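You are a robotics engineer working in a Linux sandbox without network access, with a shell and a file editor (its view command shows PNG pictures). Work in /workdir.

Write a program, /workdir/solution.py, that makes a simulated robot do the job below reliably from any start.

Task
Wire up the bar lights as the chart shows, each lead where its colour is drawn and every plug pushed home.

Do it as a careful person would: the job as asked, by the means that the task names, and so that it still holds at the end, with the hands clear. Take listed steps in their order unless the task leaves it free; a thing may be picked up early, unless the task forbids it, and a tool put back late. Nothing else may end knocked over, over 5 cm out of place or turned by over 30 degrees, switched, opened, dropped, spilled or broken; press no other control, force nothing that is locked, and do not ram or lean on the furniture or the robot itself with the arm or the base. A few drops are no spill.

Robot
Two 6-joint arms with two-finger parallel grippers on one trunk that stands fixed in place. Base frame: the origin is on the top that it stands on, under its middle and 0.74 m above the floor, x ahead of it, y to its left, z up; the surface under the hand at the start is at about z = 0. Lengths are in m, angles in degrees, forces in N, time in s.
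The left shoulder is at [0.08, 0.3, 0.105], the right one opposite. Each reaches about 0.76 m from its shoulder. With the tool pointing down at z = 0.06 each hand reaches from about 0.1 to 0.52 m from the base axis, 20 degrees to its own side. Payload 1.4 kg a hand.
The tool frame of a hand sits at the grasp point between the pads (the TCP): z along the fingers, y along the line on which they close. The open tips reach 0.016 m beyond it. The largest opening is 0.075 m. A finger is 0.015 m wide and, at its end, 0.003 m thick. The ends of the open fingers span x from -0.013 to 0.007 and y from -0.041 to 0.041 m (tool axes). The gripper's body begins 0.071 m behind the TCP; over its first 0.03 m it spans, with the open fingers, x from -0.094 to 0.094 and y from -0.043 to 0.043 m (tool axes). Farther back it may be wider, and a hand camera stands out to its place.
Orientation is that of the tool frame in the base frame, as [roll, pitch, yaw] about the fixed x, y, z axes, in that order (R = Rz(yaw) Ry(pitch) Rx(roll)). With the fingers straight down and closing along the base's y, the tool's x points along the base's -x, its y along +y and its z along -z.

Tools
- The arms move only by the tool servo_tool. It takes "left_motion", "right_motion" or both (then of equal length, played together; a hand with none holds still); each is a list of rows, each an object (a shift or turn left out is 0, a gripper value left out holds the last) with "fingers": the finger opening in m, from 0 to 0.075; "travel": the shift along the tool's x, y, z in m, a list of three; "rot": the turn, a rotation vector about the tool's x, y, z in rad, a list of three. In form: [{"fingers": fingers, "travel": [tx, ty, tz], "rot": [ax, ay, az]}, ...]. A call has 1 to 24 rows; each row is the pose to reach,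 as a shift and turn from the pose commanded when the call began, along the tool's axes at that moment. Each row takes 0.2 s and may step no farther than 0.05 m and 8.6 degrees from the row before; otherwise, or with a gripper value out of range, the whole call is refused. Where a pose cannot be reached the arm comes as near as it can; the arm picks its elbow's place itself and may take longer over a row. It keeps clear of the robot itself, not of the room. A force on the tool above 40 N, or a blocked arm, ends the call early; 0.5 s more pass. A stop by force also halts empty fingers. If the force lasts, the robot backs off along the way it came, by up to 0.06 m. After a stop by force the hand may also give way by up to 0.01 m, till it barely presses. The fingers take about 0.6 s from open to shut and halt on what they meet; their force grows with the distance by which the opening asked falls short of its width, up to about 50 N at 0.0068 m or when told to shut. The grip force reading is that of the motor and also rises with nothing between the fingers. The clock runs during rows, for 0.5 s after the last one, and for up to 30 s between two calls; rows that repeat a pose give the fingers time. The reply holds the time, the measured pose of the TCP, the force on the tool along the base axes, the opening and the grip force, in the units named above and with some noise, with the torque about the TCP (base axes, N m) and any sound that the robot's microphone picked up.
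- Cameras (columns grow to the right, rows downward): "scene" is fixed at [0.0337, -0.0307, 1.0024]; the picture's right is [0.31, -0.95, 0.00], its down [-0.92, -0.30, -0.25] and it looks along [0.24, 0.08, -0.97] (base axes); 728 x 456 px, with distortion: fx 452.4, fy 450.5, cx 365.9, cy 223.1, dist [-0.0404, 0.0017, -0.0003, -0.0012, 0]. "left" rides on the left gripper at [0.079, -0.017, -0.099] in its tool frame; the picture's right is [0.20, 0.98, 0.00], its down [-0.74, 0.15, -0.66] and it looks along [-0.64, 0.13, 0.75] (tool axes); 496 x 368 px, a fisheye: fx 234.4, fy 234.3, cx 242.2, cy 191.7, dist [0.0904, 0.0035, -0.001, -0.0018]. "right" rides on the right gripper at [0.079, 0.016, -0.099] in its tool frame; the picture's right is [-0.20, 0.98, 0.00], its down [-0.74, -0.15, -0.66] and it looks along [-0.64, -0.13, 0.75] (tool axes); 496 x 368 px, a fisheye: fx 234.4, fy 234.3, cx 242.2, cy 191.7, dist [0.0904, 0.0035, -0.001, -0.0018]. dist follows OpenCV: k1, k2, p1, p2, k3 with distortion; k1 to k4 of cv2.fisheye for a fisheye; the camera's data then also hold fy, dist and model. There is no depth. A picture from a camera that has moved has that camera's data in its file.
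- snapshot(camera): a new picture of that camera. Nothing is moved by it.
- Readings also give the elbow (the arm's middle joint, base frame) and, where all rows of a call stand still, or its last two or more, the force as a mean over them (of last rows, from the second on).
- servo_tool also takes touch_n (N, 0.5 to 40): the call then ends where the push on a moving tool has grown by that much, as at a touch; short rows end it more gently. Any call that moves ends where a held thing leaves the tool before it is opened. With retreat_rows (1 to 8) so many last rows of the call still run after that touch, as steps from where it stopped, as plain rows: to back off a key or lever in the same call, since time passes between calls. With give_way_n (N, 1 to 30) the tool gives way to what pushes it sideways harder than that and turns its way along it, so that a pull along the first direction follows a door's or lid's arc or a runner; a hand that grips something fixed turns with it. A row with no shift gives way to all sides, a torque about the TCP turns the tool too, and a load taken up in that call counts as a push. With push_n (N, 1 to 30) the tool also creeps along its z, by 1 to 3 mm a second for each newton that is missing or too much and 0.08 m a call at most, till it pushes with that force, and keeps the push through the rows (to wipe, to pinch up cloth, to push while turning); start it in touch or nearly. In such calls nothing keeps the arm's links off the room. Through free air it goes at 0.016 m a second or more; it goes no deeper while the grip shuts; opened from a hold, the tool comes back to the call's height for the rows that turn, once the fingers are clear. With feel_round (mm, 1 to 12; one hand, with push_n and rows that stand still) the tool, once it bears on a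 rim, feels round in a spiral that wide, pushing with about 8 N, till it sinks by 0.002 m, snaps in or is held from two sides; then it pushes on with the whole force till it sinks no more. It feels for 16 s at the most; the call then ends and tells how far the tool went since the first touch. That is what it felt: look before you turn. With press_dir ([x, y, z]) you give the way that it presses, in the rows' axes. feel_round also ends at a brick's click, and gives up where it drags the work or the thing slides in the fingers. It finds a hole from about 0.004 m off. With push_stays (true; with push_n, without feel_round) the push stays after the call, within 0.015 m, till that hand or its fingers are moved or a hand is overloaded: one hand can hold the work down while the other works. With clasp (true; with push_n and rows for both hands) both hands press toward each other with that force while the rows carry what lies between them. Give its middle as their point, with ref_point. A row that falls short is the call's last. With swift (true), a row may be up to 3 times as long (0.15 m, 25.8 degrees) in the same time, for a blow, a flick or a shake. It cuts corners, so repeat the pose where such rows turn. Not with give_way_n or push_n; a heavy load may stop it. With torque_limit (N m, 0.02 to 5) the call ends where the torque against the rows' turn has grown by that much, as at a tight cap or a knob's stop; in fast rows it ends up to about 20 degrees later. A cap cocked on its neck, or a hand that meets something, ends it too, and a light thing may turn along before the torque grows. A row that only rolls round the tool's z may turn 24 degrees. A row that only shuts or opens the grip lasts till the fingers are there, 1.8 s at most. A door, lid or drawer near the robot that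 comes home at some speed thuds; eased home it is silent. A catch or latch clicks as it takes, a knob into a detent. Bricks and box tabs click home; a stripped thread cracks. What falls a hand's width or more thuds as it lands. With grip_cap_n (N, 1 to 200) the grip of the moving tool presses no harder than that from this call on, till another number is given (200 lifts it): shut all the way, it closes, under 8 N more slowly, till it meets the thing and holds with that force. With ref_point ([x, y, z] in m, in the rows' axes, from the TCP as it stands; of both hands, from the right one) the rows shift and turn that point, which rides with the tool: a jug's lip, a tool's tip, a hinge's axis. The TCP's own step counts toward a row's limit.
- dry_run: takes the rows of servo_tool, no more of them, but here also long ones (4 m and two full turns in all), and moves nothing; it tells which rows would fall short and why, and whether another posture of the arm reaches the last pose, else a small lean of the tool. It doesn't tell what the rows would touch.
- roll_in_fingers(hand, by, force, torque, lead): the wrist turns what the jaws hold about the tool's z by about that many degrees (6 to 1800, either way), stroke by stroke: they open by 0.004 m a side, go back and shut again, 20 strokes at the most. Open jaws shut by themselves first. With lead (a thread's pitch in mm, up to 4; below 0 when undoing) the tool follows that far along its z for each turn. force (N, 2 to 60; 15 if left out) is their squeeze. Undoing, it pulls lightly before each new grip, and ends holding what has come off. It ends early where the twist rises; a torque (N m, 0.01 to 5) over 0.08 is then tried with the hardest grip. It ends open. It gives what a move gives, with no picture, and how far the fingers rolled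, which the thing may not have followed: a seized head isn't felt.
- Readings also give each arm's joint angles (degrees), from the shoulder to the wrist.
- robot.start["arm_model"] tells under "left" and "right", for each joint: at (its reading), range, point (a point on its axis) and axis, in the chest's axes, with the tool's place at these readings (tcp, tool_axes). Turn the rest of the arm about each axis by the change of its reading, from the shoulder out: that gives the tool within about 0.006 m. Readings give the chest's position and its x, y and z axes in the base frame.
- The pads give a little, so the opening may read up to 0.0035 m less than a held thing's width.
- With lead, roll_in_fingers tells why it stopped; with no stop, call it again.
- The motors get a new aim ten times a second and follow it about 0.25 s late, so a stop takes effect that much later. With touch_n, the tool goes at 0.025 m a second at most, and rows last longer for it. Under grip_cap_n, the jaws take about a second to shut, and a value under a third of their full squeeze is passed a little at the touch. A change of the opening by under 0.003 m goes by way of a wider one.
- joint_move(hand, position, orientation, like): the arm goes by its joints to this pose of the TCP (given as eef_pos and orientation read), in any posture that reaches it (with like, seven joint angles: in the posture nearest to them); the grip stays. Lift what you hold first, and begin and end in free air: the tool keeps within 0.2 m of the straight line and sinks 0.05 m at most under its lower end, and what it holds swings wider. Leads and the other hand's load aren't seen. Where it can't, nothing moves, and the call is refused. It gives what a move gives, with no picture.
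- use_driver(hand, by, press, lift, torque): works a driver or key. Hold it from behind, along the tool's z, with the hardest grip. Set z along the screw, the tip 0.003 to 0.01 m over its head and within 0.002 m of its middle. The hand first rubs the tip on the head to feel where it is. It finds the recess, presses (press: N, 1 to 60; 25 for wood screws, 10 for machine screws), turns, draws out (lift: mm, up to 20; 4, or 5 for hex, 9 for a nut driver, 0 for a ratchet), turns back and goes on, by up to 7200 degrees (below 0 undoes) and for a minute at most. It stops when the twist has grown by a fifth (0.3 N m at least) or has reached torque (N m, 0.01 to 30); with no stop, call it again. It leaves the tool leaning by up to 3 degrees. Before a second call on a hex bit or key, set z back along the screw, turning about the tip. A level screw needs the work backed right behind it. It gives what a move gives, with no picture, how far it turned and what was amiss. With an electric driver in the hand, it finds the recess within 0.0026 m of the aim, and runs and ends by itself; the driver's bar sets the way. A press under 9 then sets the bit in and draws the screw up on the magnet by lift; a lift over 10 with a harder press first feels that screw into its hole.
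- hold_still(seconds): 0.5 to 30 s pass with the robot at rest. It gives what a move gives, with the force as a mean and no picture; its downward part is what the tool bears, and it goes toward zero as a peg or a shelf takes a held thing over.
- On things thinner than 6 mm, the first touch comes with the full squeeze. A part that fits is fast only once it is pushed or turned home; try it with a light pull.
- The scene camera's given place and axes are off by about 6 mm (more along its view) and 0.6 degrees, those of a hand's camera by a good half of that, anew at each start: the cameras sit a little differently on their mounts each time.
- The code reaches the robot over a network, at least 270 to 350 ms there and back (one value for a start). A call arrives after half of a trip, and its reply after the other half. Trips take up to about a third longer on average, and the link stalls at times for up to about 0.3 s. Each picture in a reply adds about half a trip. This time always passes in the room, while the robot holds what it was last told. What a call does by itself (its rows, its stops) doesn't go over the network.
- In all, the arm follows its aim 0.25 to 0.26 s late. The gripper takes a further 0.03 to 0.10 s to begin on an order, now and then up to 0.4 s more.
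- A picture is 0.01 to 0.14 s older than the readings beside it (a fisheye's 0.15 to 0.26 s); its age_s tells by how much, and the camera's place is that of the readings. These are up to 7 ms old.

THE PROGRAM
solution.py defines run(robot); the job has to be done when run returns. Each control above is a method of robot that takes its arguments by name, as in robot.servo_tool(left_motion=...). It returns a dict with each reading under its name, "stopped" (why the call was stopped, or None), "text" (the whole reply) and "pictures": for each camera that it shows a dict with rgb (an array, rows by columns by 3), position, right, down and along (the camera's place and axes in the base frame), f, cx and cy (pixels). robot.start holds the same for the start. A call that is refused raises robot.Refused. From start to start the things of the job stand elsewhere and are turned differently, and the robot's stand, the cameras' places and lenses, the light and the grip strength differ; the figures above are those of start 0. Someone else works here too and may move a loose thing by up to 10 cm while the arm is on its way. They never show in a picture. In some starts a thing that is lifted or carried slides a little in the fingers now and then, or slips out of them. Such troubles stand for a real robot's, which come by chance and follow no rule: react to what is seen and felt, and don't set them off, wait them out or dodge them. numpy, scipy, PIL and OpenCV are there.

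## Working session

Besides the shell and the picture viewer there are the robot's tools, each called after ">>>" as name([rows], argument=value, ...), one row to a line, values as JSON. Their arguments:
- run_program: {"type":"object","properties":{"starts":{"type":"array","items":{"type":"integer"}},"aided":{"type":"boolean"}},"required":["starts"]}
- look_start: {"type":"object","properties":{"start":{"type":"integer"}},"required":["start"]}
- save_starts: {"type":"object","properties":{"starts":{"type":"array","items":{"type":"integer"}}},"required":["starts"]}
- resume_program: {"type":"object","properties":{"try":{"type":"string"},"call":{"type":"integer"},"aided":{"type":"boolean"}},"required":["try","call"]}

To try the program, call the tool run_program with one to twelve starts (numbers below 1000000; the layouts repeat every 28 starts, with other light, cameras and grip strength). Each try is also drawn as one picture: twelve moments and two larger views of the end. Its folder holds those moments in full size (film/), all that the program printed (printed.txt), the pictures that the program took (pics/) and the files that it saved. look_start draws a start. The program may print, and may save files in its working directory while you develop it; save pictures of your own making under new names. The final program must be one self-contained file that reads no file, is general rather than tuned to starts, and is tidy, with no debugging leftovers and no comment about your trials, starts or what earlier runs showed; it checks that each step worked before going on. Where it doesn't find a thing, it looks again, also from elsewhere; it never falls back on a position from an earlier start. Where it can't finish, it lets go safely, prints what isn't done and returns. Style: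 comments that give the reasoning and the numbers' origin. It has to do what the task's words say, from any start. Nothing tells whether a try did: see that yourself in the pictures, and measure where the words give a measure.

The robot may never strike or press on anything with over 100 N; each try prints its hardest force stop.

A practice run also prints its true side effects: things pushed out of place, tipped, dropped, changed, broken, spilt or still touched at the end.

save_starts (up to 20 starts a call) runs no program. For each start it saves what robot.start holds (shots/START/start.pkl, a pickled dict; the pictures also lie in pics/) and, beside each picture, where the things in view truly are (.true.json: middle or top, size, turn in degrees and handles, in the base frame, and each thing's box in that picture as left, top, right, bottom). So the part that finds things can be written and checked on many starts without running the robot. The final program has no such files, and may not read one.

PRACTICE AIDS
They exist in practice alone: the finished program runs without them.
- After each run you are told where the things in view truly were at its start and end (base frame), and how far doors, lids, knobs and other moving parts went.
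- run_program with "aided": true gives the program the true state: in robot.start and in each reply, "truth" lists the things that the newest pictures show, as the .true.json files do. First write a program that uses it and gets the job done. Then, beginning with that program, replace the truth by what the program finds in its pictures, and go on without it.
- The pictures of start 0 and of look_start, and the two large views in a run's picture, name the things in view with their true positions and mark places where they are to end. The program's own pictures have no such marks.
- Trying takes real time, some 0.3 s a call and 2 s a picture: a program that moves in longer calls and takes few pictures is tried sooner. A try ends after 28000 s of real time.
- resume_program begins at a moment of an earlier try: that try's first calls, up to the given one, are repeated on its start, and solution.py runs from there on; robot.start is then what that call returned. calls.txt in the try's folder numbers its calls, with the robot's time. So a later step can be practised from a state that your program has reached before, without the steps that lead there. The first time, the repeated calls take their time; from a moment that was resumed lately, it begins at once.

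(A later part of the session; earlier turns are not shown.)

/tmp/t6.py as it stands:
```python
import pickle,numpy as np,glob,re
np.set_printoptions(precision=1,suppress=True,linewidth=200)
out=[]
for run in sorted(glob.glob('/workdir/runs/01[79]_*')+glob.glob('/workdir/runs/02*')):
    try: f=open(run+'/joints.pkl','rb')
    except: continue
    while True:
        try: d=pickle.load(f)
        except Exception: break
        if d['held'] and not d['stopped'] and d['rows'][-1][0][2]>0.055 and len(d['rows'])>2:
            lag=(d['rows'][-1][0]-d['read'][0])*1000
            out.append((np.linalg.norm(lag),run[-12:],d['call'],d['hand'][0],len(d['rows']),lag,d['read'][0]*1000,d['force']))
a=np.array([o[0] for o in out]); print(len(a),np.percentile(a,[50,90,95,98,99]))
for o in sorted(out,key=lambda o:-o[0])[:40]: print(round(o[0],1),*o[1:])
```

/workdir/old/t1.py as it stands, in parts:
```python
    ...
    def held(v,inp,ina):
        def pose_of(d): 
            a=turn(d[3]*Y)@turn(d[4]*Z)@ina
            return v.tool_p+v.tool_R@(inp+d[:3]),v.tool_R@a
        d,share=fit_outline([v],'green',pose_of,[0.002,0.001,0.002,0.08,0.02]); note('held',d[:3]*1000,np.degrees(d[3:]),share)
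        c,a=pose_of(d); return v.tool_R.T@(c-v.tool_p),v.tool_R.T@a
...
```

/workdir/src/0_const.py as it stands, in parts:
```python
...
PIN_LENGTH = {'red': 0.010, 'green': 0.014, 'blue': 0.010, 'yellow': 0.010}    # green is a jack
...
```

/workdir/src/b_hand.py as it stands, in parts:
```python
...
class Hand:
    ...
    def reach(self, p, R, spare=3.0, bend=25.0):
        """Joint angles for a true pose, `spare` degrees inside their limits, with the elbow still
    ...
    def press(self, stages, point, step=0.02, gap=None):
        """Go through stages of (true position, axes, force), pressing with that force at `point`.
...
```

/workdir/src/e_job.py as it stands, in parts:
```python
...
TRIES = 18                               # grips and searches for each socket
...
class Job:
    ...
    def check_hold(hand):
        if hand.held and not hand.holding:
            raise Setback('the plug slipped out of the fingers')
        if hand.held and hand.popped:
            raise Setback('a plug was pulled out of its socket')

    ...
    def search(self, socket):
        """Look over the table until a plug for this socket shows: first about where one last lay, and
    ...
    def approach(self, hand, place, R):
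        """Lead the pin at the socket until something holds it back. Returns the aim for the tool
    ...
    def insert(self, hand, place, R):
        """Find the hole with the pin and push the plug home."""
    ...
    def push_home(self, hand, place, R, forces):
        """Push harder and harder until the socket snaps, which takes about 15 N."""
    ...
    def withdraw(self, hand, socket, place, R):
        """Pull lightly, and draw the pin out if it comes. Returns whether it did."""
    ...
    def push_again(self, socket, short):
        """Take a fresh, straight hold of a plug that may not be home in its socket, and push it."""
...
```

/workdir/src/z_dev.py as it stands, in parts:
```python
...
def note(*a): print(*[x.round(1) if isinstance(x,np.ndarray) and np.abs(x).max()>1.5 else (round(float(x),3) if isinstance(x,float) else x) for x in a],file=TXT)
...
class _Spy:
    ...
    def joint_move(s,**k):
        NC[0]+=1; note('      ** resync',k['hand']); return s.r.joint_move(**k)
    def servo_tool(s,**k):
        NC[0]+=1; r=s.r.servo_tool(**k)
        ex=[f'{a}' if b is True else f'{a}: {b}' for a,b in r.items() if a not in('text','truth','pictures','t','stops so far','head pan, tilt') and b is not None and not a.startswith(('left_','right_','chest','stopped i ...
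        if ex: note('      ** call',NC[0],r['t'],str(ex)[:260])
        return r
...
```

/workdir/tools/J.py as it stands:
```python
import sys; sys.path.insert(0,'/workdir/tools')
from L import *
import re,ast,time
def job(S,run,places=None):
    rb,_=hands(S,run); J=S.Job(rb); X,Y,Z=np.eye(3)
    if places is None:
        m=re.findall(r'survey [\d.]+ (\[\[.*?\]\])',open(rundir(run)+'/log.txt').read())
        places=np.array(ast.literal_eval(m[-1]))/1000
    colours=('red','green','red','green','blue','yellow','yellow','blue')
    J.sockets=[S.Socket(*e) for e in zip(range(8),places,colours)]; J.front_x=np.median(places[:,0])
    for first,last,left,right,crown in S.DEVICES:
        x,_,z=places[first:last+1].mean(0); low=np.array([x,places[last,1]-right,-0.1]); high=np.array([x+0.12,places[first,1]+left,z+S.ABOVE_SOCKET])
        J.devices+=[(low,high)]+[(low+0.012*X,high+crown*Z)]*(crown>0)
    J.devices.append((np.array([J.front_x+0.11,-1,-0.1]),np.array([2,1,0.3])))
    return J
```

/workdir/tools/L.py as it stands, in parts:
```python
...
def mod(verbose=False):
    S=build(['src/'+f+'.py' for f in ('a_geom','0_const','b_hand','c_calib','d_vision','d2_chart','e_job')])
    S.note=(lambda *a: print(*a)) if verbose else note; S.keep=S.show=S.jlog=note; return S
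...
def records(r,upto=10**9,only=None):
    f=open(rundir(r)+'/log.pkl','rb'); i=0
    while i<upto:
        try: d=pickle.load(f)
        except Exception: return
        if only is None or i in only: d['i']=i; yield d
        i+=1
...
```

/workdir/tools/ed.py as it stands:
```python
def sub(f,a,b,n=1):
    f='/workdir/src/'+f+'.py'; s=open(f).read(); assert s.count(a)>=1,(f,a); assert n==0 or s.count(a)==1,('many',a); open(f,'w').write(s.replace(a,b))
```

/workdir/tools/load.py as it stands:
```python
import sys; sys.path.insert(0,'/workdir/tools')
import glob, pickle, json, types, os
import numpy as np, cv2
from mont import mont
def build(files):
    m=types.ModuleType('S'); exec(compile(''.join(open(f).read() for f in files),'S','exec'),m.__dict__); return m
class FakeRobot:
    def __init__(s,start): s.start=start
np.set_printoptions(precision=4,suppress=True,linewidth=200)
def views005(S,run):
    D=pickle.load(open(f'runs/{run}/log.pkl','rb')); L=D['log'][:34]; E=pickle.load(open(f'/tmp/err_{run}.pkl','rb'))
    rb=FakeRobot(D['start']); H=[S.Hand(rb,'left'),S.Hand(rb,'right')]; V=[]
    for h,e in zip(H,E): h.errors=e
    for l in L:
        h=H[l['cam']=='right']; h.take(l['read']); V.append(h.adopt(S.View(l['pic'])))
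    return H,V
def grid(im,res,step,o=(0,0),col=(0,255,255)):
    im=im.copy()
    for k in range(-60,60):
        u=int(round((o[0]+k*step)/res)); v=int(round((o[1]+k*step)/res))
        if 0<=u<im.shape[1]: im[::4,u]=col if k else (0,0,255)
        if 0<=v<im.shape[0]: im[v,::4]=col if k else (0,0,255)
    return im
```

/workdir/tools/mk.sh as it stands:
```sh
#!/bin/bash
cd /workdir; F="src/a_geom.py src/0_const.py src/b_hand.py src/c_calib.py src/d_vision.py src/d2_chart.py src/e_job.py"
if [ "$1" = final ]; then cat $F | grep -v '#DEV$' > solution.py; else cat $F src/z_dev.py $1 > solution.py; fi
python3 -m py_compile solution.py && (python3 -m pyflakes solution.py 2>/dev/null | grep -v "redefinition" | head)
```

```bash
cd /workdir; grep "near 0.016" runs/01[79]*/log.txt runs/02*/log.txt | tr -d '[]' | awk '{d=sqrt($5*$5+$6*$6); if(d>5.5) print}'; sed -i "s/and len(d\['rows'\])>2/and len(d['rows'])>2 and d['read'][0][0]<0.402 and d['read'][0][2]>0.04/" /tmp/t6.py; python3 /tmp/t6.py | head -26; grep -n "push 17 \[12.4" -B24 -A18 runs/021_start129/log.txt | cut -c1-150 | grep -v loose
```

```text
runs/017_start4/log.txt:    near 0.016  12.2 -39.8  12.1
runs/019_start4/log.txt:    near 0.016  16.8 -10.    3.5
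runs/021_start127/log.txt:    near 0.016 17.6  5.5  1.7
runs/021_start129/log.txt:    near 0.016  16.1 -34.9  16.7
runs/021_start129/log.txt:    near 0.016 21.1  4.9  6.6
715 [ 3.2  5.   5.8  7.4 10. ]
42.0 021_start128 391 r 11 [-7.  37.4 17.8] [353.3 -43.   96.8] [ 0.4 -9.4 -7.2]
37.6 020_start115 359 l 5 [32.2 -1.1 19.4] [ 396.4 -101.1   74.4] [-7.2  4.2 -5.7]
26.8 021_start129 294 l 5 [  8.8 -21.7  13. ] [395.9 -92.7  52.1] [-2.7  5.4 -0.4]
21.2 021_start130 358 r 20 [  1.2 -21.1   2.4] [ 389.2 -322.1   85.3] [5.9 4.7 1.5]
17.6 021_start128 369 r 17 [ -9.4 -14.8  -1.6] [324.6 -73.2  85.3] [3.8 4.5 0. ]
15.3 s/017_start4 76 l 7 [  2.2 -12.5   8.5] [ 385.1 -117.7   76.8] [-5.7 10.8 -3.1]
10.1 021_start128 393 r 8 [-6.4 -7.5 -2. ] [ 288.9 -123.    81.4] [ 3.   2.2 -1.1]
10.0 021_start128 439 l 20 [ 8.5 -4.2  3.2] [400.4 -10.7  58.4] [ 1.  0. -1.]
9.9 s/019_start4 79 l 9 [ 3.  -7.7  5.4] [ 381.1 -122.3   80.4] [ 0.9 -1.  -0.4]
8.7 021_start129 404 r 7 [-6.5 -5.1  2.6] [ 286.6 -108.3   72.1] [ 2.9  1.8 -0.6]
8.4 021_start128 295 l 11 [ 5.3 -1.1  6.4] [370.8  76.7 109.1] [-4.7  3.7 -4.6]
8.2 021_start128 129 r 5 [2.6 0.9 7.7] [370.2  48.4  74.3] [-5.9 -7.8 -4.5]
8.2 021_start129 292 l 8 [-3.5 -5.6  4.9] [336.5 -19.8  69.9] [-1.1  4.8 -3.2]
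7.8 /017_start22 165 l 18 [-0.1  7.8  0.1] [388.3 376.1  87.8] [-2.6 -3.2 -1.2]
7.6 s/017_start5 136 l 8 [-2.8 -1.7  6.8] [ 292.4 -127.1   81.9] [-0.3  0.7 -1.2]
7.1 021_start128 297 l 8 [-3.6 -5.6  2.4] [256.6 -47.6  82.1] [ 0.2  5.6 -1.4]
6.9 021_start126 299 l 10 [ 1.1 -0.7  6.7] [ 250.7 -117.4   93.8] [-3.5  3.4 -3.3]
6.7 020_start122 137 r 5 [0.6 1.8 6.4] [322.4  52.9  80. ] [-0.1  0.1 -1.2]
6.7 s/017_start2 49 r 6 [0.3 1.1 6.6] [400.6 145.4  67.3] [-3.1 -8.5 -1.3]
6.3 /017_start10 327 r 10 [ 1.5  5.1 -3.5] [380.3 -84.2  93.7] [-2.  -2.4  0.9]
6.2 021_start128 101 r 5 [0.2 2.3 5.8] [391.5  18.2  76.2] [ 6.6  5.6 -0.5]
6.1 /019_start11 232 r 5 [ 2.2 -0.6  5.7] [382.3 126.4  91.1] [-2.9 -6.3 -1.8]
6.1 020_start113 208 l 5 [ 0.6 -1.4  5.9] [297.3 -83.9  86.1] [ 4.8 -4.1 -0.8]
6.1 021_start129 402 r 9 [-0.5  2.4  5.6] [ 320.5 -122.8   97.1] [-0.6 -1.6 -2.4]
6.1 /017_start22 120 r 7 [ 2.2 -0.7  5.6] [ 378.9 -141.7   75.5] [-6.  -1.3 -3.5]
233-  down    t=323.4 c=175 p=[268.5 199.7  21.4] lag=[ 0.1  3.8 -6.2] F=[ 0.5 -1.3  4.5] gap=0.0297
234-   tip [266.6 196.    4.7] off [ 1.  -0.5  1.6]
235-  shut    t=325.1 c=176 p=[264.2 201.4  21.1] lag=[ 4.4  2.1 -6.3] F=[0.2 0.2 5. ] gap=0.0114
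236-   hold [-0.531  0.    -0.069] 34.945 table 4.283 gap 11.4
237-   crossed [np.True_, np.True_] 0.01
238-  lifted  t=327.2 c=177 p=[267.3 208.8  80.5] lag=[1.8 1.2 4.5] F=[ 0.2 -1.  -1.1] gap=0.0114
239-  [view 53 l look c=178] [269.  207.4  80.7]
241-   snag 0 0 0
242-  [view 54 l look c=180] [384.  264.6  84.5]
244-   rim 3.8 0.678183
245-   rim 2.7 0.77959436
246-   ring [0.    0.409 0.062]
247-   held True [ 1.5 -0.   2.4] 32.23
248-    near 0.016 [18.8 -1.1  1.5]
249-    near 0.011 [14.2 -0.7  1.5]
250-    near 0.006 [ 4.2  1.1 -1.3]
251-    near 0.003 [3.9 0.9 0.5]
252-    near 0.001 [0.739 0.631 0.439]
253-    near -0.004 [-1.2 -0.5  2.7]
254-    6N [-3.4 -0.1  4.9] [-14.2   1.1   0.1] False
255-    circled [-1.2 -0.6  4.8] [-2.   0.8 -1.6]
256-    6N [-3.5 -1.4  5. ] [-16.2   2.5  -0.2] False
257:    push 17 [12.4 -2.4 11.1] [-6.4  0.4  0.2] False [ 0.3  3.  -0.4]
258-    pulled [33.1 -5.6 29.3] [-5.4  2.2 -1.7]
259-  [view 55 l look c=194] [382.4 266.5  77.3]
261-   rim -2.4 0.8646146
262-   rim -0.4 0.7598503
263-   ring [ 0.     0.747 -0.061]
264-   held True [-0.5  0.   1.7] 36.566
265-    near 0.016 [17.2 -2.1 -1.5]
266-    near 0.011 [15.  -1.2  1.9]
267-    near 0.006 [ 5.3  1.4 -0.1]
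268-    near 0.003 [ 2.2  1.1 -0.7]
269-    near 0.001 [1.5 0.7 0.4]
270-    near -0.004 [-0.175 -0.113  0.241]
271-    6N [-2.5 -0.1 -0.9] [-16.6   1.9   4.6] False
272-    circled [-3.8 -0.  -0.5] [-2.5  0.6 -0.5]
273-    6N [-9.3 -0.6 -1.6] [-11.2   0.9   0.8] False
274-      ** call 204 376.6 ['heard: snap']
275-    push 17 [ 1.9  0.4 -0.3] [-0.5 -0.2 -0.4] True [-0.359  0.402 -0.271]
```

```bash
cd /workdir; python3 - <<'EOF'
import sys; sys.path.insert(0,'/workdir/tools')
from L import *
for run,col,y in (('021_start128','yellow',-0.175),('021_start129','red',0.107),('021_start128','red',0.339),('021_start130','red',0.107)):
    print(run,col); last=None
    for d in records(run):
        for n,c in d['truth'] or []:
            if col in n and abs(c[1]-y)<0.01 and c[2]>0.03 and c[0]>0.42:
                c=np.array(c)*1000
                if last is None or np.abs(c-last).max()>0.25: print('  ',d['i'],d['call'],c.round(2)); last=c
EOF
grep "standing out\|inspect" runs/021_start128/log.txt | tail -17;  grep "standing out\|inspect" runs/021_start129/log.txt | tail -17
```

```text
021_start128 yellow
   29 91 [ 436. -175.   40.]
   47 150 [ 436. -174.   40.]
   52 173 [ 435. -174.   40.]
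   109 392 [ 435. -169.   41.]
   110 394 [ 433. -175.   40.]
021_start129 red
   29 83 [435. 108.  39.]
   68 250 [435. 107.  39.]
   83 307 [434. 103.  39.]
   85 321 [434. 105.  39.]
   89 348 [434. 106.  39.]
   94 360 [434. 106.  40.]
   95 362 [433. 106.  40.]
   107 403 [433. 107.  40.]
021_start128 red
   48 162 [434. 340.  38.]
   54 180 [434. 340.  39.]
   102 370 [434. 339.  39.]
   103 375 [434. 338.  39.]
   109 392 [434. 339.  39.]
   110 394 [434. 338.  39.]
   111 399 [434. 338.  40.]
   124 431 [434. 339.  40.]
021_start130 red
   29 83 [435. 108.  38.]
   32 93 [435. 108.  39.]
   101 342 [435. 107.  39.]
   107 359 [435. 104.  40.]
   108 361 [435. 103.  40.]
   109 375 [434. 107.  40.]
== inspect
   standing out red 0.87 1.113 [-1.113 -1.288 -0.035] 0.8
   inspect socket 1 from the left (red) 0.001 True
   standing out green 0.95 -0.94 [-0.06  -0.238 -0.005] 0.867
   inspect socket 2 from the left (green) -0.001 True
   standing out red 0.8 1.436 [-0.4 -1.8 -0. ] 0.667
   inspect socket 3 from the left (red) 0.001 True
   standing out green 0.74 -0.083 [ 0.083 -1.48   0.019] 0.467
   inspect socket 4 from the left (green) -0.0 True
   standing out blue 0.76 -0.022 [0.022 1.076 0.012] 0.6
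   inspect socket 5 from the left (blue) -0.0 True
   standing out yellow 0.94 0.743 [ 0.257  0.392 -0.001] 0.467
   inspect socket 6 from the left (yellow) 0.001 True
   standing out yellow 0.72 2.756 [ 1.244 -0.378  0.014] 0.4
   inspect socket 7 from the left (yellow) 0.003 True
   standing out blue 0.88 1.064 [-0.064  1.141  0.005] 0.733
   inspect socket 8 from the left (blue) 0.001 True
== inspect
   standing out red 0.77 1.217 [-1.2 -1.9 -0. ] 0.833
   inspect socket 1 from the left (red) 0.001 True
   standing out green 0.95 -0.218 [ 0.218 -0.004  0.003] 0.867
   inspect socket 2 from the left (green) -0.0 True
   standing out red 0.84 2.616 [-1.6 -1.6 -0. ] 0.567
   inspect socket 3 from the left (red) 0.003 True
   standing out green 0.82 -0.324 [ 0.324 -1.03   0.018] 0.533
   inspect socket 4 from the left (green) -0.0 True
   standing out blue 0.86 0.569 [ 1.431 -0.02   0.017] 0.5
   inspect socket 5 from the left (blue) 0.001 True
   standing out yellow 0.9 1.279 [-0.279 -0.374  0.002] 0.633
   inspect socket 6 from the left (yellow) 0.001 True
   standing out yellow 0.56 -0.025 [ 2.  -0.4  0. ] 0.333
   inspect socket 7 from the left (yellow) -0.0 True
   standing out blue 0.86 0.452 [0.548 0.88  0.008] 0.533
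   inspect socket 8 from the left (blue) 0.0 True
```

```bash
cd /workdir; python3 - <<'EOF'
import cv2,numpy as np
ims=[]
for s in (125,127,128,130):
    im=cv2.imread(f'/workdir/runs/021_start{s}/film/'+sorted(__import__('os').listdir(f'/workdir/runs/021_start{s}/film'))[-1])
    h,w=im.shape[:2]; ims.append(cv2.resize(im[int(h*.1):int(h*.75),int(w*.15):int(w*.85)],(800,470),interpolation=cv2.INTER_CUBIC))
cv2.imwrite('/workdir/v/a.png',np.vstack([np.hstack(ims[:2]),np.hstack(ims[2:])]))
EOF
```

```text
(no output)
```

View /workdir/v/a.png

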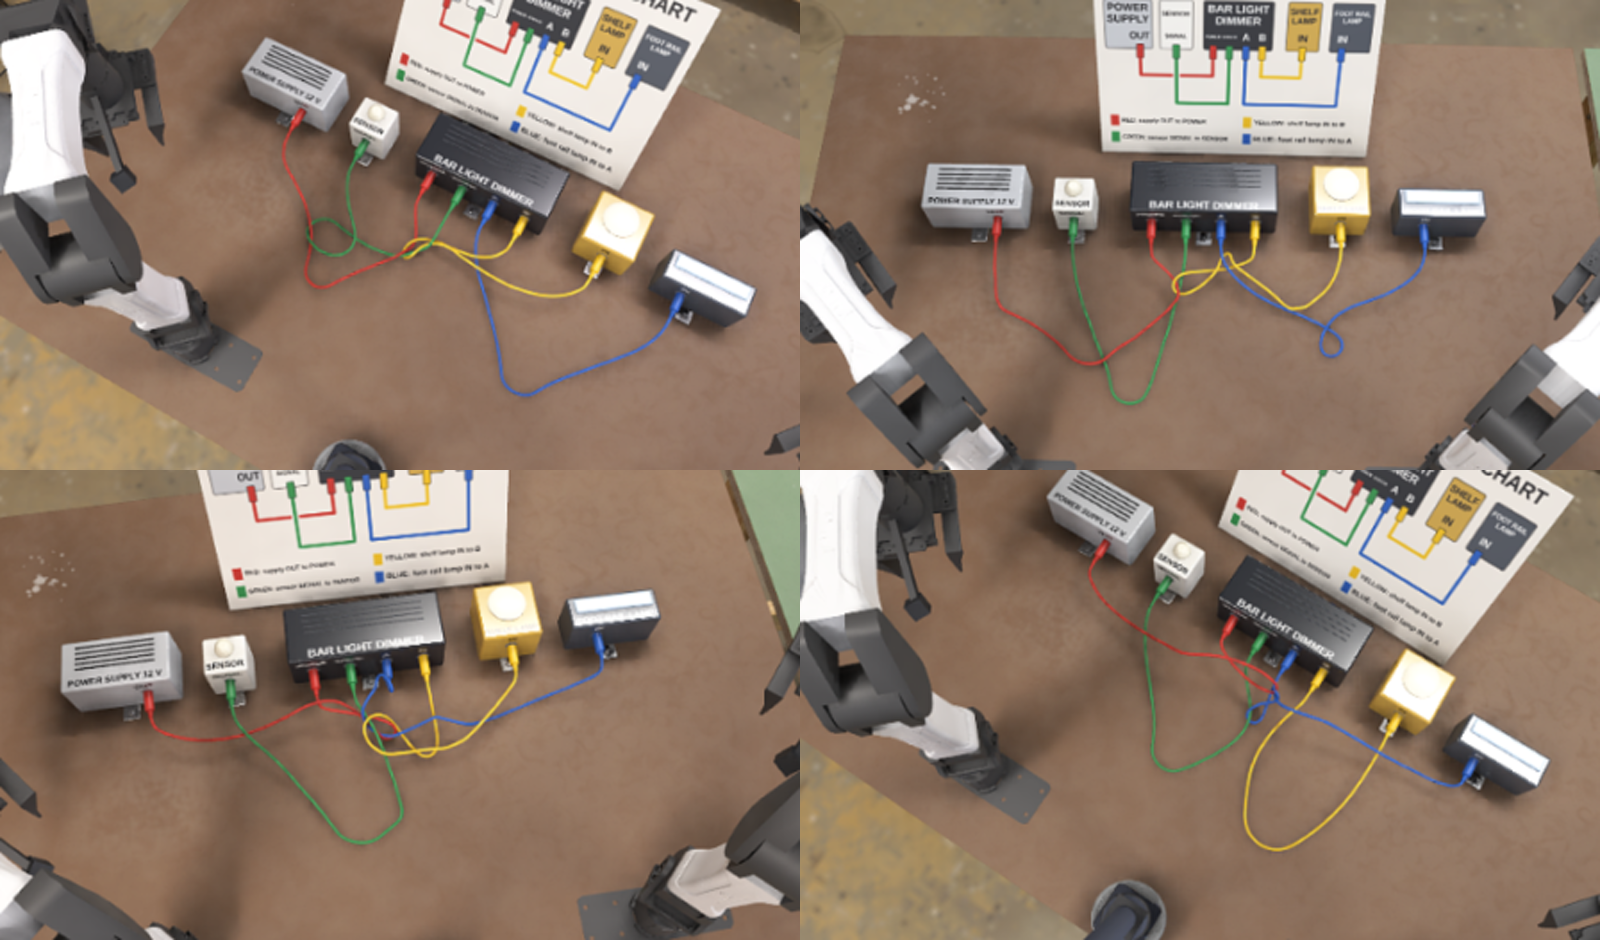

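```bash
cd /workdir; cat > /tmp/t7.py <<'EOF'
import sys; sys.path.insert(0,'/workdir/tools')
from J import *
S=mod(); out=[]
for run in sorted(glob.glob('/workdir/runs/019_*')+glob.glob('/workdir/runs/02*')):
    r=run.split('/')[-1]; L=open(run+'/log.txt').read().split('\n'); want={}
    for i,l in enumerate(L):
        m=re.match(r'  \[view (\d+)',l)
        if m: v=int(m[1])
        m=re.match(r'   standing out (\w+) ([\d.]+) (-?[\d.]+) .* ([\d.]+)$',l)
        if m:
            k=re.search(r'socket (\d)',L[i+1])
            if k: want.setdefault(v,[]).append((int(k[1])-1,'inspect' in L[i+1],float(m[3]),float(m[2]),float(m[4])))
    pl=np.array(ast.literal_eval(re.findall(r'survey [\d.]+ (\[\[.*?\]\])','\n'.join(L))[-1]))/1000
    cols=('red','green','red','green','blue','yellow','yellow','blue')
    for d in records(r,only=set(want)):
        for k,ins,val,sc,sh in want[d['i']]:
            c=[np.array(c) for n,c in d['truth'] if cols[k] in n and abs(c[1]-pl[k,1])<0.015 and c[2]>0.03]
            if c: out.append((r,k,ins,val,(0.4377 if cols[k]=='green' else 0.4355)*1000-c[0][0]*1000,sc,sh,d['i']))
pickle.dump(out,open('/tmp/so.pkl','wb'))
for ins in (False,True):
    e=np.array([o[3]-o[4] for o in out if o[2]==ins]); print('inspect' if ins else 'release',len(e),e.mean().round(2),e.std().round(2),np.percentile(e,[1,5,50,95,99]).round(2))
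for k in range(8):
    e=np.array([o[3]-o[4] for o in out if o[2] and o[1]==k]); print(k,e.mean().round(2),e.std().round(2))
for o in sorted([o for o in out if o[2]],key=lambda o:-o[3])[:14]: print(o)
EOF
python3 /tmp/t7.py | sed 's/np.float64//g' | cut -c1-150
```

```text
release 146 0.02 1.71 [-3.57 -3.   -0.04  3.03  4.38]
inspect 156 0.3 0.92 [-1.4  -1.    0.27  1.59  2.46]
0 0.9 0.91
1 0.03 0.65
2 0.82 0.47
3 0.27 0.39
4 -0.37 0.74
5 0.2 0.87
6 0.26 1.37
7 0.18 0.75
('019_start11', 6, True, 5.537, (-0.5), 0.51, 0.167, 137)
('019_start6', 0, True, 3.002, (0.5), 0.81, 0.867, 93)
('019_start19', 0, True, 2.928, (0.5), 0.78, 0.833, 30)
('021_start128', 6, True, 2.756, (2.5), 0.72, 0.4, 130)
('021_start129', 2, True, 2.616, (2.5), 0.84, 0.567, 119)
('021_start129', 2, True, 2.274, (2.5), 0.75, 0.533, 99)
('020_start113', 0, True, 2.268, (0.5), 0.87, 0.833, 36)
('020_start121', 0, True, 2.16, (0.5), 0.95, 0.867, 93)
('019_start6', 2, True, 2.139, (0.5), 0.86, 0.667, 95)
('021_start125', 0, True, 2.071, (0.5), 0.89, 0.867, 88)
('020_start115', 5, True, 2.057, (0.5), 0.87, 0.5, 128)
('021_start127', 0, True, 2.039, (0.5), 0.94, 0.867, 124)
('021_start130', 2, True, 1.906, (1.5), 0.74, 0.6, 112)
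('019_start12', 0, True, 1.885, (0.5), 0.95, 0.867, 110)
```

```bash
cd /workdir; python3 tools/L.py 021_start129 b 83 85 88 89; sed -n 298,312p runs/021_start129/calls.txt | cut -c1-200
```

```text
298 530.8 s servo_tool
299 531.8 s servo_tool
300 533.1 s servo_tool
301 534.4 s servo_tool
302 537.2 s servo_tool
303 539.9 s servo_tool
304 542.1 s servo_tool
305 544.1 s servo_tool
306 548.4 s servo_tool
307 550.9 s snapshot
308 559.1 s joint_move
309 565.8 s servo_tool
310 570.9 s joint_move
311 577.4 s servo_tool
312 582.8 s servo_tool
```

View /workdir/v/a.png

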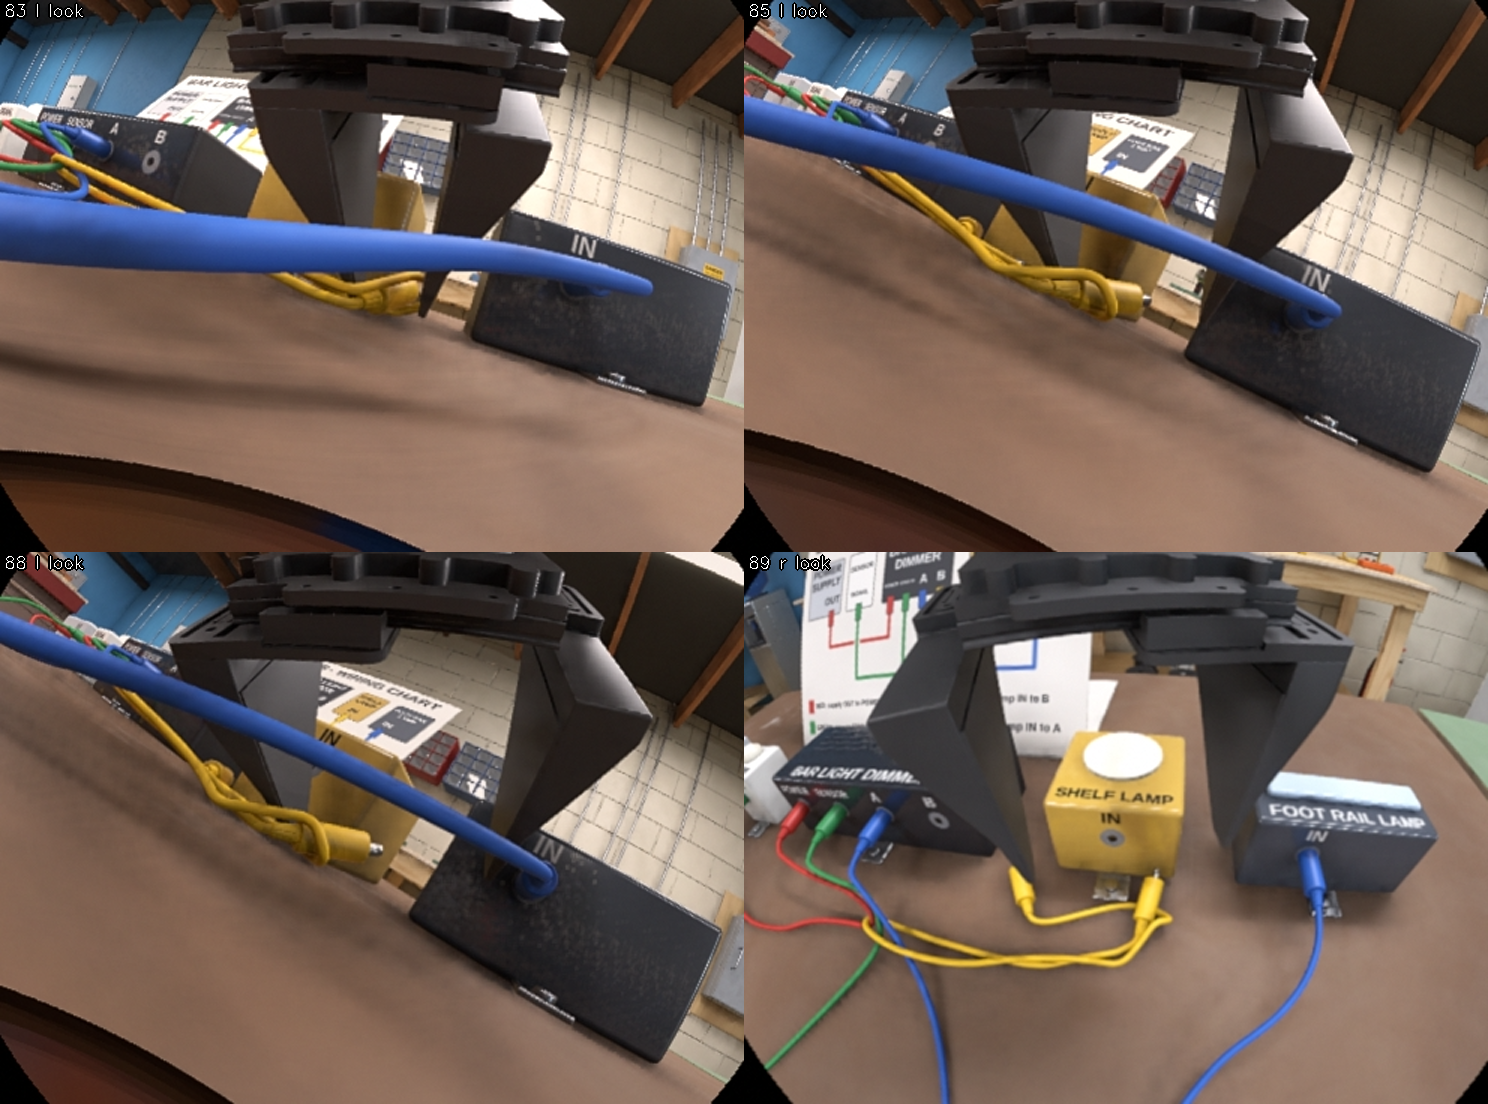

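```bash
cd /workdir; cp -r src old/src_021; cat > /tmp/e4.py <<'EOF'
from ed import sub
sub('e_job', '''    def approach(self, hand, place, R):
        """Lead the pin at the socket until something holds it back. Returns the aim for the tool
        that would then have the plug home."""
''', '''    def approach(self, hand, socket, place, R):
        """Lead the pin at the socket until something holds it back. Returns the aim for the tool
        that would then have the plug home, or None if the lead is caught and won't reach."""
''')
sub('e_job', '''            lag += gain * miss * [away > 0.002, 1, 1]
        return home + lag

    def insert(self, hand, place, R):
        """Find the hole with the pin and push the plug home."""
        pin, home = PIN_LENGTH[hand.held.colour], self.approach(hand, place, R)
''', '''            if away > 0 and np.linalg.norm(lag + miss) > socket.pull:
                socket.pull = min(socket.pull + 0.01, 0.045)
                note('!! taut') #DEV
                return None
            lag += gain * miss * [away > 0.002, 1, 1]
        return home + lag

    def insert(self, hand, place, home, R):
        """Find the hole with the pin and push the plug home."""
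        pin = PIN_LENGTH[hand.held.colour]
''')
sub('e_job', '''            # With 6 N on it the arm flexes''', '''            self.check_hold(hand)
            # With 6 N on it the arm flexes''')
sub('e_job', '''            self.insert(hand, place, R)
''', '''            home = self.approach(hand, socket, place, R)
            if home is None:
                break
            self.insert(hand, place, home, R)
''')
sub('e_job', '''        self.tries = 0

''', '''        self.tries = 0
        self.play = SNUG                 # how far its plug may seem to stand out
        # How far a taut lead may hold the hand off its aim. Each newton makes about 4 mm, and the
        # lead's other plug comes out at about 10 N.
        self.pull = 0.025

''')
sub('e_job', '''LOOSE = 0.004                            # the hand cameras judge a plug's depth to about 2 mm
''', '''# A tug on its lead draws a plug out by 2 to 3 mm before the socket lets go. A hand camera judges that
# depth to about 1 mm from overhead, and to 2 mm from just behind the plug.
SNUG, LOOSE = 0.0018, 0.004
''')
sub('e_job', '''        """Pull lightly, and draw the pin out if it comes. Returns whether it did."""''',
'''        """Pull lightly, and draw the pin out if it comes, or else push it back. Returns whether it came."""''')
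sub('e_job', '''            hand.press([(here, R, 0 * X)], place)
            return False
''', '''            self.push_home(hand, place, R, (17,))
            return False
''')
sub('e_job', '''        socket.tries += 3
''', '''        socket.tries += 3
        socket.play = LOOSE
''')
sub('e_job', '''        if not hand.snapped and self.withdraw(hand, socket, socket.place, R):
            socket.filled = False''', '''        if not (hand.snapped or socket.home) and self.withdraw(hand, socket, socket.place, R):
            socket.filled = False''')
sub('e_job', '''        view = None
        for socket in sockets:
            for aside in (-0.025, 0.03, -0.05):
''', '''        view = None
        for socket in sockets:
            shorts = []
            for aside in (-0.025, 0.03, -0.05):
''')
sub('e_job', '''                if not socket.filled or short is not None and short < LOOSE:
                    break
            socket.home &= socket.filled and (short is None or short < LOOSE)
            if socket.filled and not socket.home and socket.tries < TRIES:
                self.push_again(socket, LOOSE if short is None else short)
                view = None
''', '''                shorts += [short] * (short is not None)
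                if not socket.filled or shorts and np.mean(shorts) < socket.play - 0.0004:
                    break
            short = np.median(shorts) if shorts else 0.0
            socket.home &= socket.filled and short < LOOSE
            if socket.filled and (short > socket.play or not socket.home) and socket.tries < TRIES:
                self.push_again(socket, short)
                view = None
''')
EOF
PYTHONPATH=tools python3 /tmp/e4.py; grep -n "def push_again" -A75 src/e_job.py | grep -v DEV | head -30; grep -n "def inspect" -A28 src/e_job.py; grep -n "def step" -A24 src/e_job.py
```

```text
655:    def push_again(self, socket, short):
656-        """Take a fresh, straight hold of a plug that may not be home in its socket, and push it."""
657-        held = plain_hold(socket.colour)
658-        hand = self.serving(socket)[0]
659-        R = self.way_in(hand, socket, held)
660-        p, up = socket.place - short * X - R @ held.front, np.cross(X, R[:, 1])
661-        socket.tries += 3
662-        socket.play = LOOSE
664-        self.travel(hand, p + 0.05 * up, R, 0.028)
665-        hand.move((p + 0.012 * up, R))
666-        hand.move((2 * p + 0.012 * up - hand.pose[0], R), step=0.007)
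667-        hand.fingers(0.0)
669-        if hand.gap < 0.009:
670-            raise Setback("the fingers didn't close on the plug in its socket")
671-        hand.held, hand.held_gap, hand.snapped = held, hand.gap, False
672-        self.push_home(hand, socket.place, R, (17, 22))
673-        if not (hand.snapped or socket.home) and self.withdraw(hand, socket, socket.place, R):
674-            socket.filled = False
675-            raise Setback("the plug didn't stay in its socket")
676-        self.release(hand, socket, True)
677-
678-    def plug_in(self, hand, socket):
679-        """Put the held plug into a socket and let go of it. Returns False if it is still in the hand."""
680-        for _ in range(2):
681-            place = self.line_up(hand, socket)
682-            if place is None:
683-                break
684-            R, hand.snapped = self.way_in(hand, socket, hand.held), False
685-            home = self.approach(hand, socket, place, R)
686-            if home is None:
739:    def inspect(self, sockets):
740-        """Look at these sockets from above, and push again any plug that isn't known to be home."""
741-        view = None
742-        for socket in sockets:
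743-            shorts = []
744-            for aside in (-0.025, 0.03, -0.05):
745-                y = socket.place[1] + aside
746-                if view is None or abs(view.p[1] - socket.place[1]) > 0.05 or aside != -0.025:
747-                    hand = self.hands[int(y < 0)]
748-                    self.travel(hand, np.array([self.front_x - 0.02, y, OVERHEAD]),
749-                                attitude(0, 20, -10 * hand.side * (abs(y) < 0.1)), WIDE)
750-                    view = self.look(hand)
751-                short = standing_out(view, socket.colour, socket.place)
752-                socket.filled = short is not None or ring_ray(view, socket.place) is None
753-                note('   inspect', socket, short, socket.filled) #DEV
754-                shorts += [short] * (short is not None)
755-                if not socket.filled or shorts and np.mean(shorts) < socket.play - 0.0004:
756-                    break
757-            short = np.median(shorts) if shorts else 0.0
758-            socket.home &= socket.filled and short < LOOSE
759-            if socket.filled and (short > socket.play or not socket.home) and socket.tries < TRIES:
760-                self.push_again(socket, short)
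761-                view = None
762-
763-    def step(self):
764-        """Do the next thing that is due. Returns False when nothing more can be done."""
765-        filled = [s for s in self.sockets if s.filled]
766-        doubtful = [s for s in filled if not s.home and s.tries < TRIES]
767-        wanted = [s for s in self.sockets if not s.filled and s.tries < TRIES]
763:    def step(self):
764-        """Do the next thing that is due. Returns False when nothing more can be done."""
765-        filled = [s for s in self.sockets if s.filled]
766-        doubtful = [s for s in filled if not s.home and s.tries < TRIES]
767-        wanted = [s for s in self.sockets if not s.filled and s.tries < TRIES]
768-        colours = {s.colour for s in wanted if self.loose_plugs(s.colour)}
769-        unseen = [s for s in wanted if s.colour not in colours and not (colours and s.colour in self.missed)]
770-        if any(hand.popped for hand in self.hands):
771-            for hand in self.hands:
772-                hand.popped = False
773-            self.inspect(filled)
774-        elif doubtful:
775-            self.inspect(doubtful)
776-        elif unseen:
777-            self.search(min(unseen, key=lambda s: s.tries))
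778-        elif colours:
779-            self.next_plug(colours)
780-        else:
781-            note('== inspect') #DEV
782-            self.inspect(filled)
783-            return any(not s.home and s.tries < TRIES for s in self.sockets)
784-        return True
785-
786-    def wire_up(self):
787-        for _ in range(len(self.sockets) * TRIES):
```

```bash
cd /workdir; cat > /tmp/e5.py <<'EOF'
from ed import sub
sub('e_job', '''            return any(not s.home and s.tries < TRIES for s in self.sockets)
''', '''            return (any(hand.popped for hand in self.hands)
                    or any(not s.home and s.tries < TRIES for s in self.sockets))
''')
EOF
PYTHONPATH=tools python3 /tmp/e5.py; cat > solution.py <<'EOF'
import numpy as np
def run(robot):
    def show(tag,r):
        print(tag,r['t'],r['left_eef_pos'],r['left_joint angles'],r['left_force'],r.get('stopped'),[k for k in r if 'reach' in k])
    r=robot.start; show('start',r)
    p=np.array(r['left_eef_pos'])
    try:
        r=robot.joint_move(hand='left',position=(p+[-0.03,0.02,0.10]).tolist(),orientation=r['left_orientation'],like=r['left_joint angles']); show('jm',r); print(r['text'][:900])
    except robot.Refused as e: print('refused',e)
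    r=robot.hold_still(seconds=1); show('still',r)
EOF
```

```text
(no output)
```

>>> resume_program(try="021_start129", call=307, aided=true)

```text
start 129: the program ran to its end; ended at 562 s after 2 calls; force stops 4, the hardest at 40 N; side effects: bl yellow lead b is still touched; bl yellow lead is still touched; picture: runs/022_start129/film.png
truly, at the start (base frame, m): red lead middle [0.309, -0.217, 0.002]; red plug middle [0.349, -0.069, 0.007], turned 133.0 degrees; red plug middle [0.391, -0.087, 0.007], turned -15.0 degrees; green lead middle [0.323, 0.328, 0.002]; green plug middle [0.221, 0.208, 0.007], turned 129.0 degrees; green plug middle [0.262, 0.186, 0.007], turned 146.0 degrees; yellow lead middle [0.363, 0.297, 0.004]; yellow plug middle [0.32, 0.15, 0.006], turned 165.0 degrees; yellow plug middle [0.366, 0.143, 0.006], turned 175.0 degrees; blue lead middle [0.355, -0.287, 0.004]; blue plug middle [0.242, -0.178, 0.007], turned -28.0 degrees; blue plug middle [0.272, -0.164, 0.007], turned -99.0 degrees; wiring chart middle [0.68, 0.084, 0.133], turned -91.0 degrees
truly, at the end (base frame, m): red lead middle [0.393, 0.122, 0.022]; red plug middle [0.435, 0.338, 0.04], turned -74.0 degrees; red plug middle [0.434, 0.103, 0.039], turned 88.0 degrees; green lead middle [0.348, 0.064, 0.018]; green plug middle [0.438, 0.055, 0.04], turned -90.0 degrees; green plug middle [0.438, 0.225, 0.04], turned 91.0 degrees; yellow lead middle [0.41, -0.146, 0.011]; yellow plug middle [0.437, -0.133, 0.009], turned -31.0 degrees; yellow plug middle [0.435, -0.221, 0.009], turned -119.0 degrees; blue lead middle [0.333, -0.154, 0.014]; blue plug middle [0.435, 0.003, 0.04], turned 107.0 degrees; blue plug middle [0.436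, -0.3, 0.039], turned 73.0 degrees; wiring chart middle [0.68, 0.084, 0.133], turned -91.0 degrees; rinser star middle [0.28, -0.86, 0.008], turned -78.0 degrees
start 550.9 [0.4292, -0.1945, 0.0009] [61.5, 75.1, 0.0, 21.6, 53.8, 133.6, 53.9] [-34.9, 67.7, 4.3] None []
jm 557.7 [0.4292, -0.1944, 0.001] [61.5, 75.2, 0.0, 21.3, 54.0, 133.6, 54.0] [-34.4, 65.7, 4.0] stopped (left hand): the force on the tool passed its limit at 40 N (the readings are from after the stop); the commanded pose is now the measured one []
t: 557.7
left_eef_pos: [0.4292, -0.1944, 0.001]
left_orientation: [-175.9, 50.8, -173.5]
left_force: [-34.4, 65.7, 4.0]
left_moment: [-0.41, 1.22, -0.34]
left_finger_gap: 0.0231
left_grip_force: 0.1
left_joint angles: [61.5, 75.2, 0.0, 21.3, 54.0, 133.6, 54.0]
left_elbow: [0.1907, 0.0587, 0.1728]
right_eef_pos: [0.2392, -0.4651, 0.1564]
right_orientation: [-179.2, 9.2, 143.0]
right_force: [0.2, 0.3, -0.1]
right_moment: [-0.03, 0.0, -0.01]
right_finger_gap: 0.0749
right_grip_force: 0.1
right_joint angles: [-41.7, -4.7, 0.0, 101.1, 74.4, 90.1, -4.7]
right_elbow: [0.0574, -0.2994, 0.3681]
chest position: [0.0001, 0.0002, 0.105]
chest axes: [[1.0, 0.0, 0.0002], [0.0, 1.0, -0.0001], [-0.0002, 0.0001, 1.0]]
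stops so far: 5, the hardest at 40 N
stopped (left hand): the force on the tool passed its limit at 40 N (the readings are from after the stop); the commanded pose is now the measured one
still 560.3 [0.4292, -0.1943, 0.0011] [61.5, 75.2, 0.0, 21.3, 54.1, 133.6, 54.1] [-36.4, 69.2, 3.0] stopped (left hand): the force on the tool passed its limit at 40 N (the readings are from after the stop); the commanded pose is now the measured one []
```

```bash
cd /workdir; cat > solution.py <<'EOF'
import numpy as np
from scipy.spatial.transform import Rotation
def run(robot):
    def show(tag,r):
        print(tag,r['t'],r['left_eef_pos'],r['left_joint angles'],r['left_force'],str(r.get('stopped'))[:70],[k for k in r if 'reach' in k])
    r=robot.start; show('start',r)
    def loc(v): return (Rotation.from_euler('xyz',r['left_orientation'],degrees=True).as_matrix().T@np.array(v)).tolist()
    r=robot.servo_tool(left_motion=[{'travel':[0,0,0]}]*10,give_way_n=3); show('give',r)
    r=robot.servo_tool(left_motion=[{'travel':loc([-0.003*k,0.003*k,0.008*k])} for k in range(1,9)],give_way_n=5); show('give up',r)
    r=robot.servo_tool(left_motion=[{'travel':loc([-0.03,0,0.06])}]*3,swift=True); show('swift',r)
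    r=robot.hold_still(seconds=1); show('still',r)
EOF
```

```text
(no output)
```

>>> resume_program(try="021_start129", call=307, aided=true)

```text
start 129: the program ran to its end; ended at 569 s after 4 calls; force stops 2, the hardest at 40 N; side effects: bl yellow lead b is still touched; bl yellow lead is still touched; picture: runs/023_start129/film.png
truly, at the start (base frame, m): red lead middle [0.309, -0.217, 0.002]; red plug middle [0.349, -0.069, 0.007], turned 133.0 degrees; red plug middle [0.391, -0.087, 0.007], turned -15.0 degrees; green lead middle [0.323, 0.328, 0.002]; green plug middle [0.221, 0.208, 0.007], turned 129.0 degrees; green plug middle [0.262, 0.186, 0.007], turned 146.0 degrees; yellow lead middle [0.363, 0.297, 0.004]; yellow plug middle [0.32, 0.15, 0.006], turned 165.0 degrees; yellow plug middle [0.366, 0.143, 0.006], turned 175.0 degrees; blue lead middle [0.355, -0.287, 0.004]; blue plug middle [0.242, -0.178, 0.007], turned -28.0 degrees; blue plug middle [0.272, -0.164, 0.007], turned -99.0 degrees; wiring chart middle [0.68, 0.084, 0.133], turned -91.0 degrees
truly, at the end (base frame, m): red lead middle [0.388, 0.124, 0.019]; red plug middle [0.435, 0.338, 0.04], turned -75.0 degrees; red plug middle [0.434, 0.104, 0.039], turned 87.0 degrees; green lead middle [0.344, 0.068, 0.018]; green plug middle [0.438, 0.055, 0.04], turned -91.0 degrees; green plug middle [0.438, 0.225, 0.04], turned 91.0 degrees; yellow lead middle [0.407, -0.141, 0.011]; yellow plug middle [0.437, -0.13, 0.009], turned -33.0 degrees; yellow plug middle [0.434, -0.216, 0.009], turned -121.0 degrees; blue lead middle [0.329, -0.154, 0.014]; blue plug middle [0.435, 0.003, 0.04], turned 106.0 degrees; blue plug middle [0.436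, -0.3, 0.039], turned 74.0 degrees; wiring chart middle [0.68, 0.084, 0.133], turned -91.0 degrees; rinser star middle [0.28, -0.86, 0.008], turned -78.0 degrees
start 550.9 [0.4292, -0.1945, 0.0009] [61.5, 75.1, 0.0, 21.6, 53.8, 133.6, 53.9] [-34.9, 67.7, 4.3] None []
give 557.7 [0.4292, -0.1944, 0.001] [61.5, 75.2, 0.0, 21.3, 54.0, 133.6, 54.0] [-34.4, 65.7, 4.0] stopped in row 1 (left hand): the force on the tool passed its limit a []
give up 560.3 [0.4291, -0.1944, 0.0011] [61.5, 75.2, 0.0, 21.3, 54.1, 133.6, 54.1] [-35.1, 67.8, 2.8] stopped in row 1 (left hand): the force on the tool passed its limit a []
swift 562.6 [0.4276, -0.1922, 0.0035] [61.8, 75.3, 0.0, 20.5, 55.7, 134.6, 55.8] [-23.2, 46.3, 5.9] stopped in row 1 (left hand): the arm was blocked (hand on something o []
still 567.8 [0.429, -0.1898, 0.0017] [61.5, 75.6, 0.0, 20.3, 56.0, 134.6, 55.8] [-34.1, 64.3, 4.9] stopped (left hand): the arm was blocked (hand on something outside);  []
```

```bash
cd /workdir; tools/mk.sh; python3 -c "import ast;ast.parse(open('solution.py').read())"; python3 -m pyflakes solution.py 2>/dev/null | head
```

```text
(no output)
```

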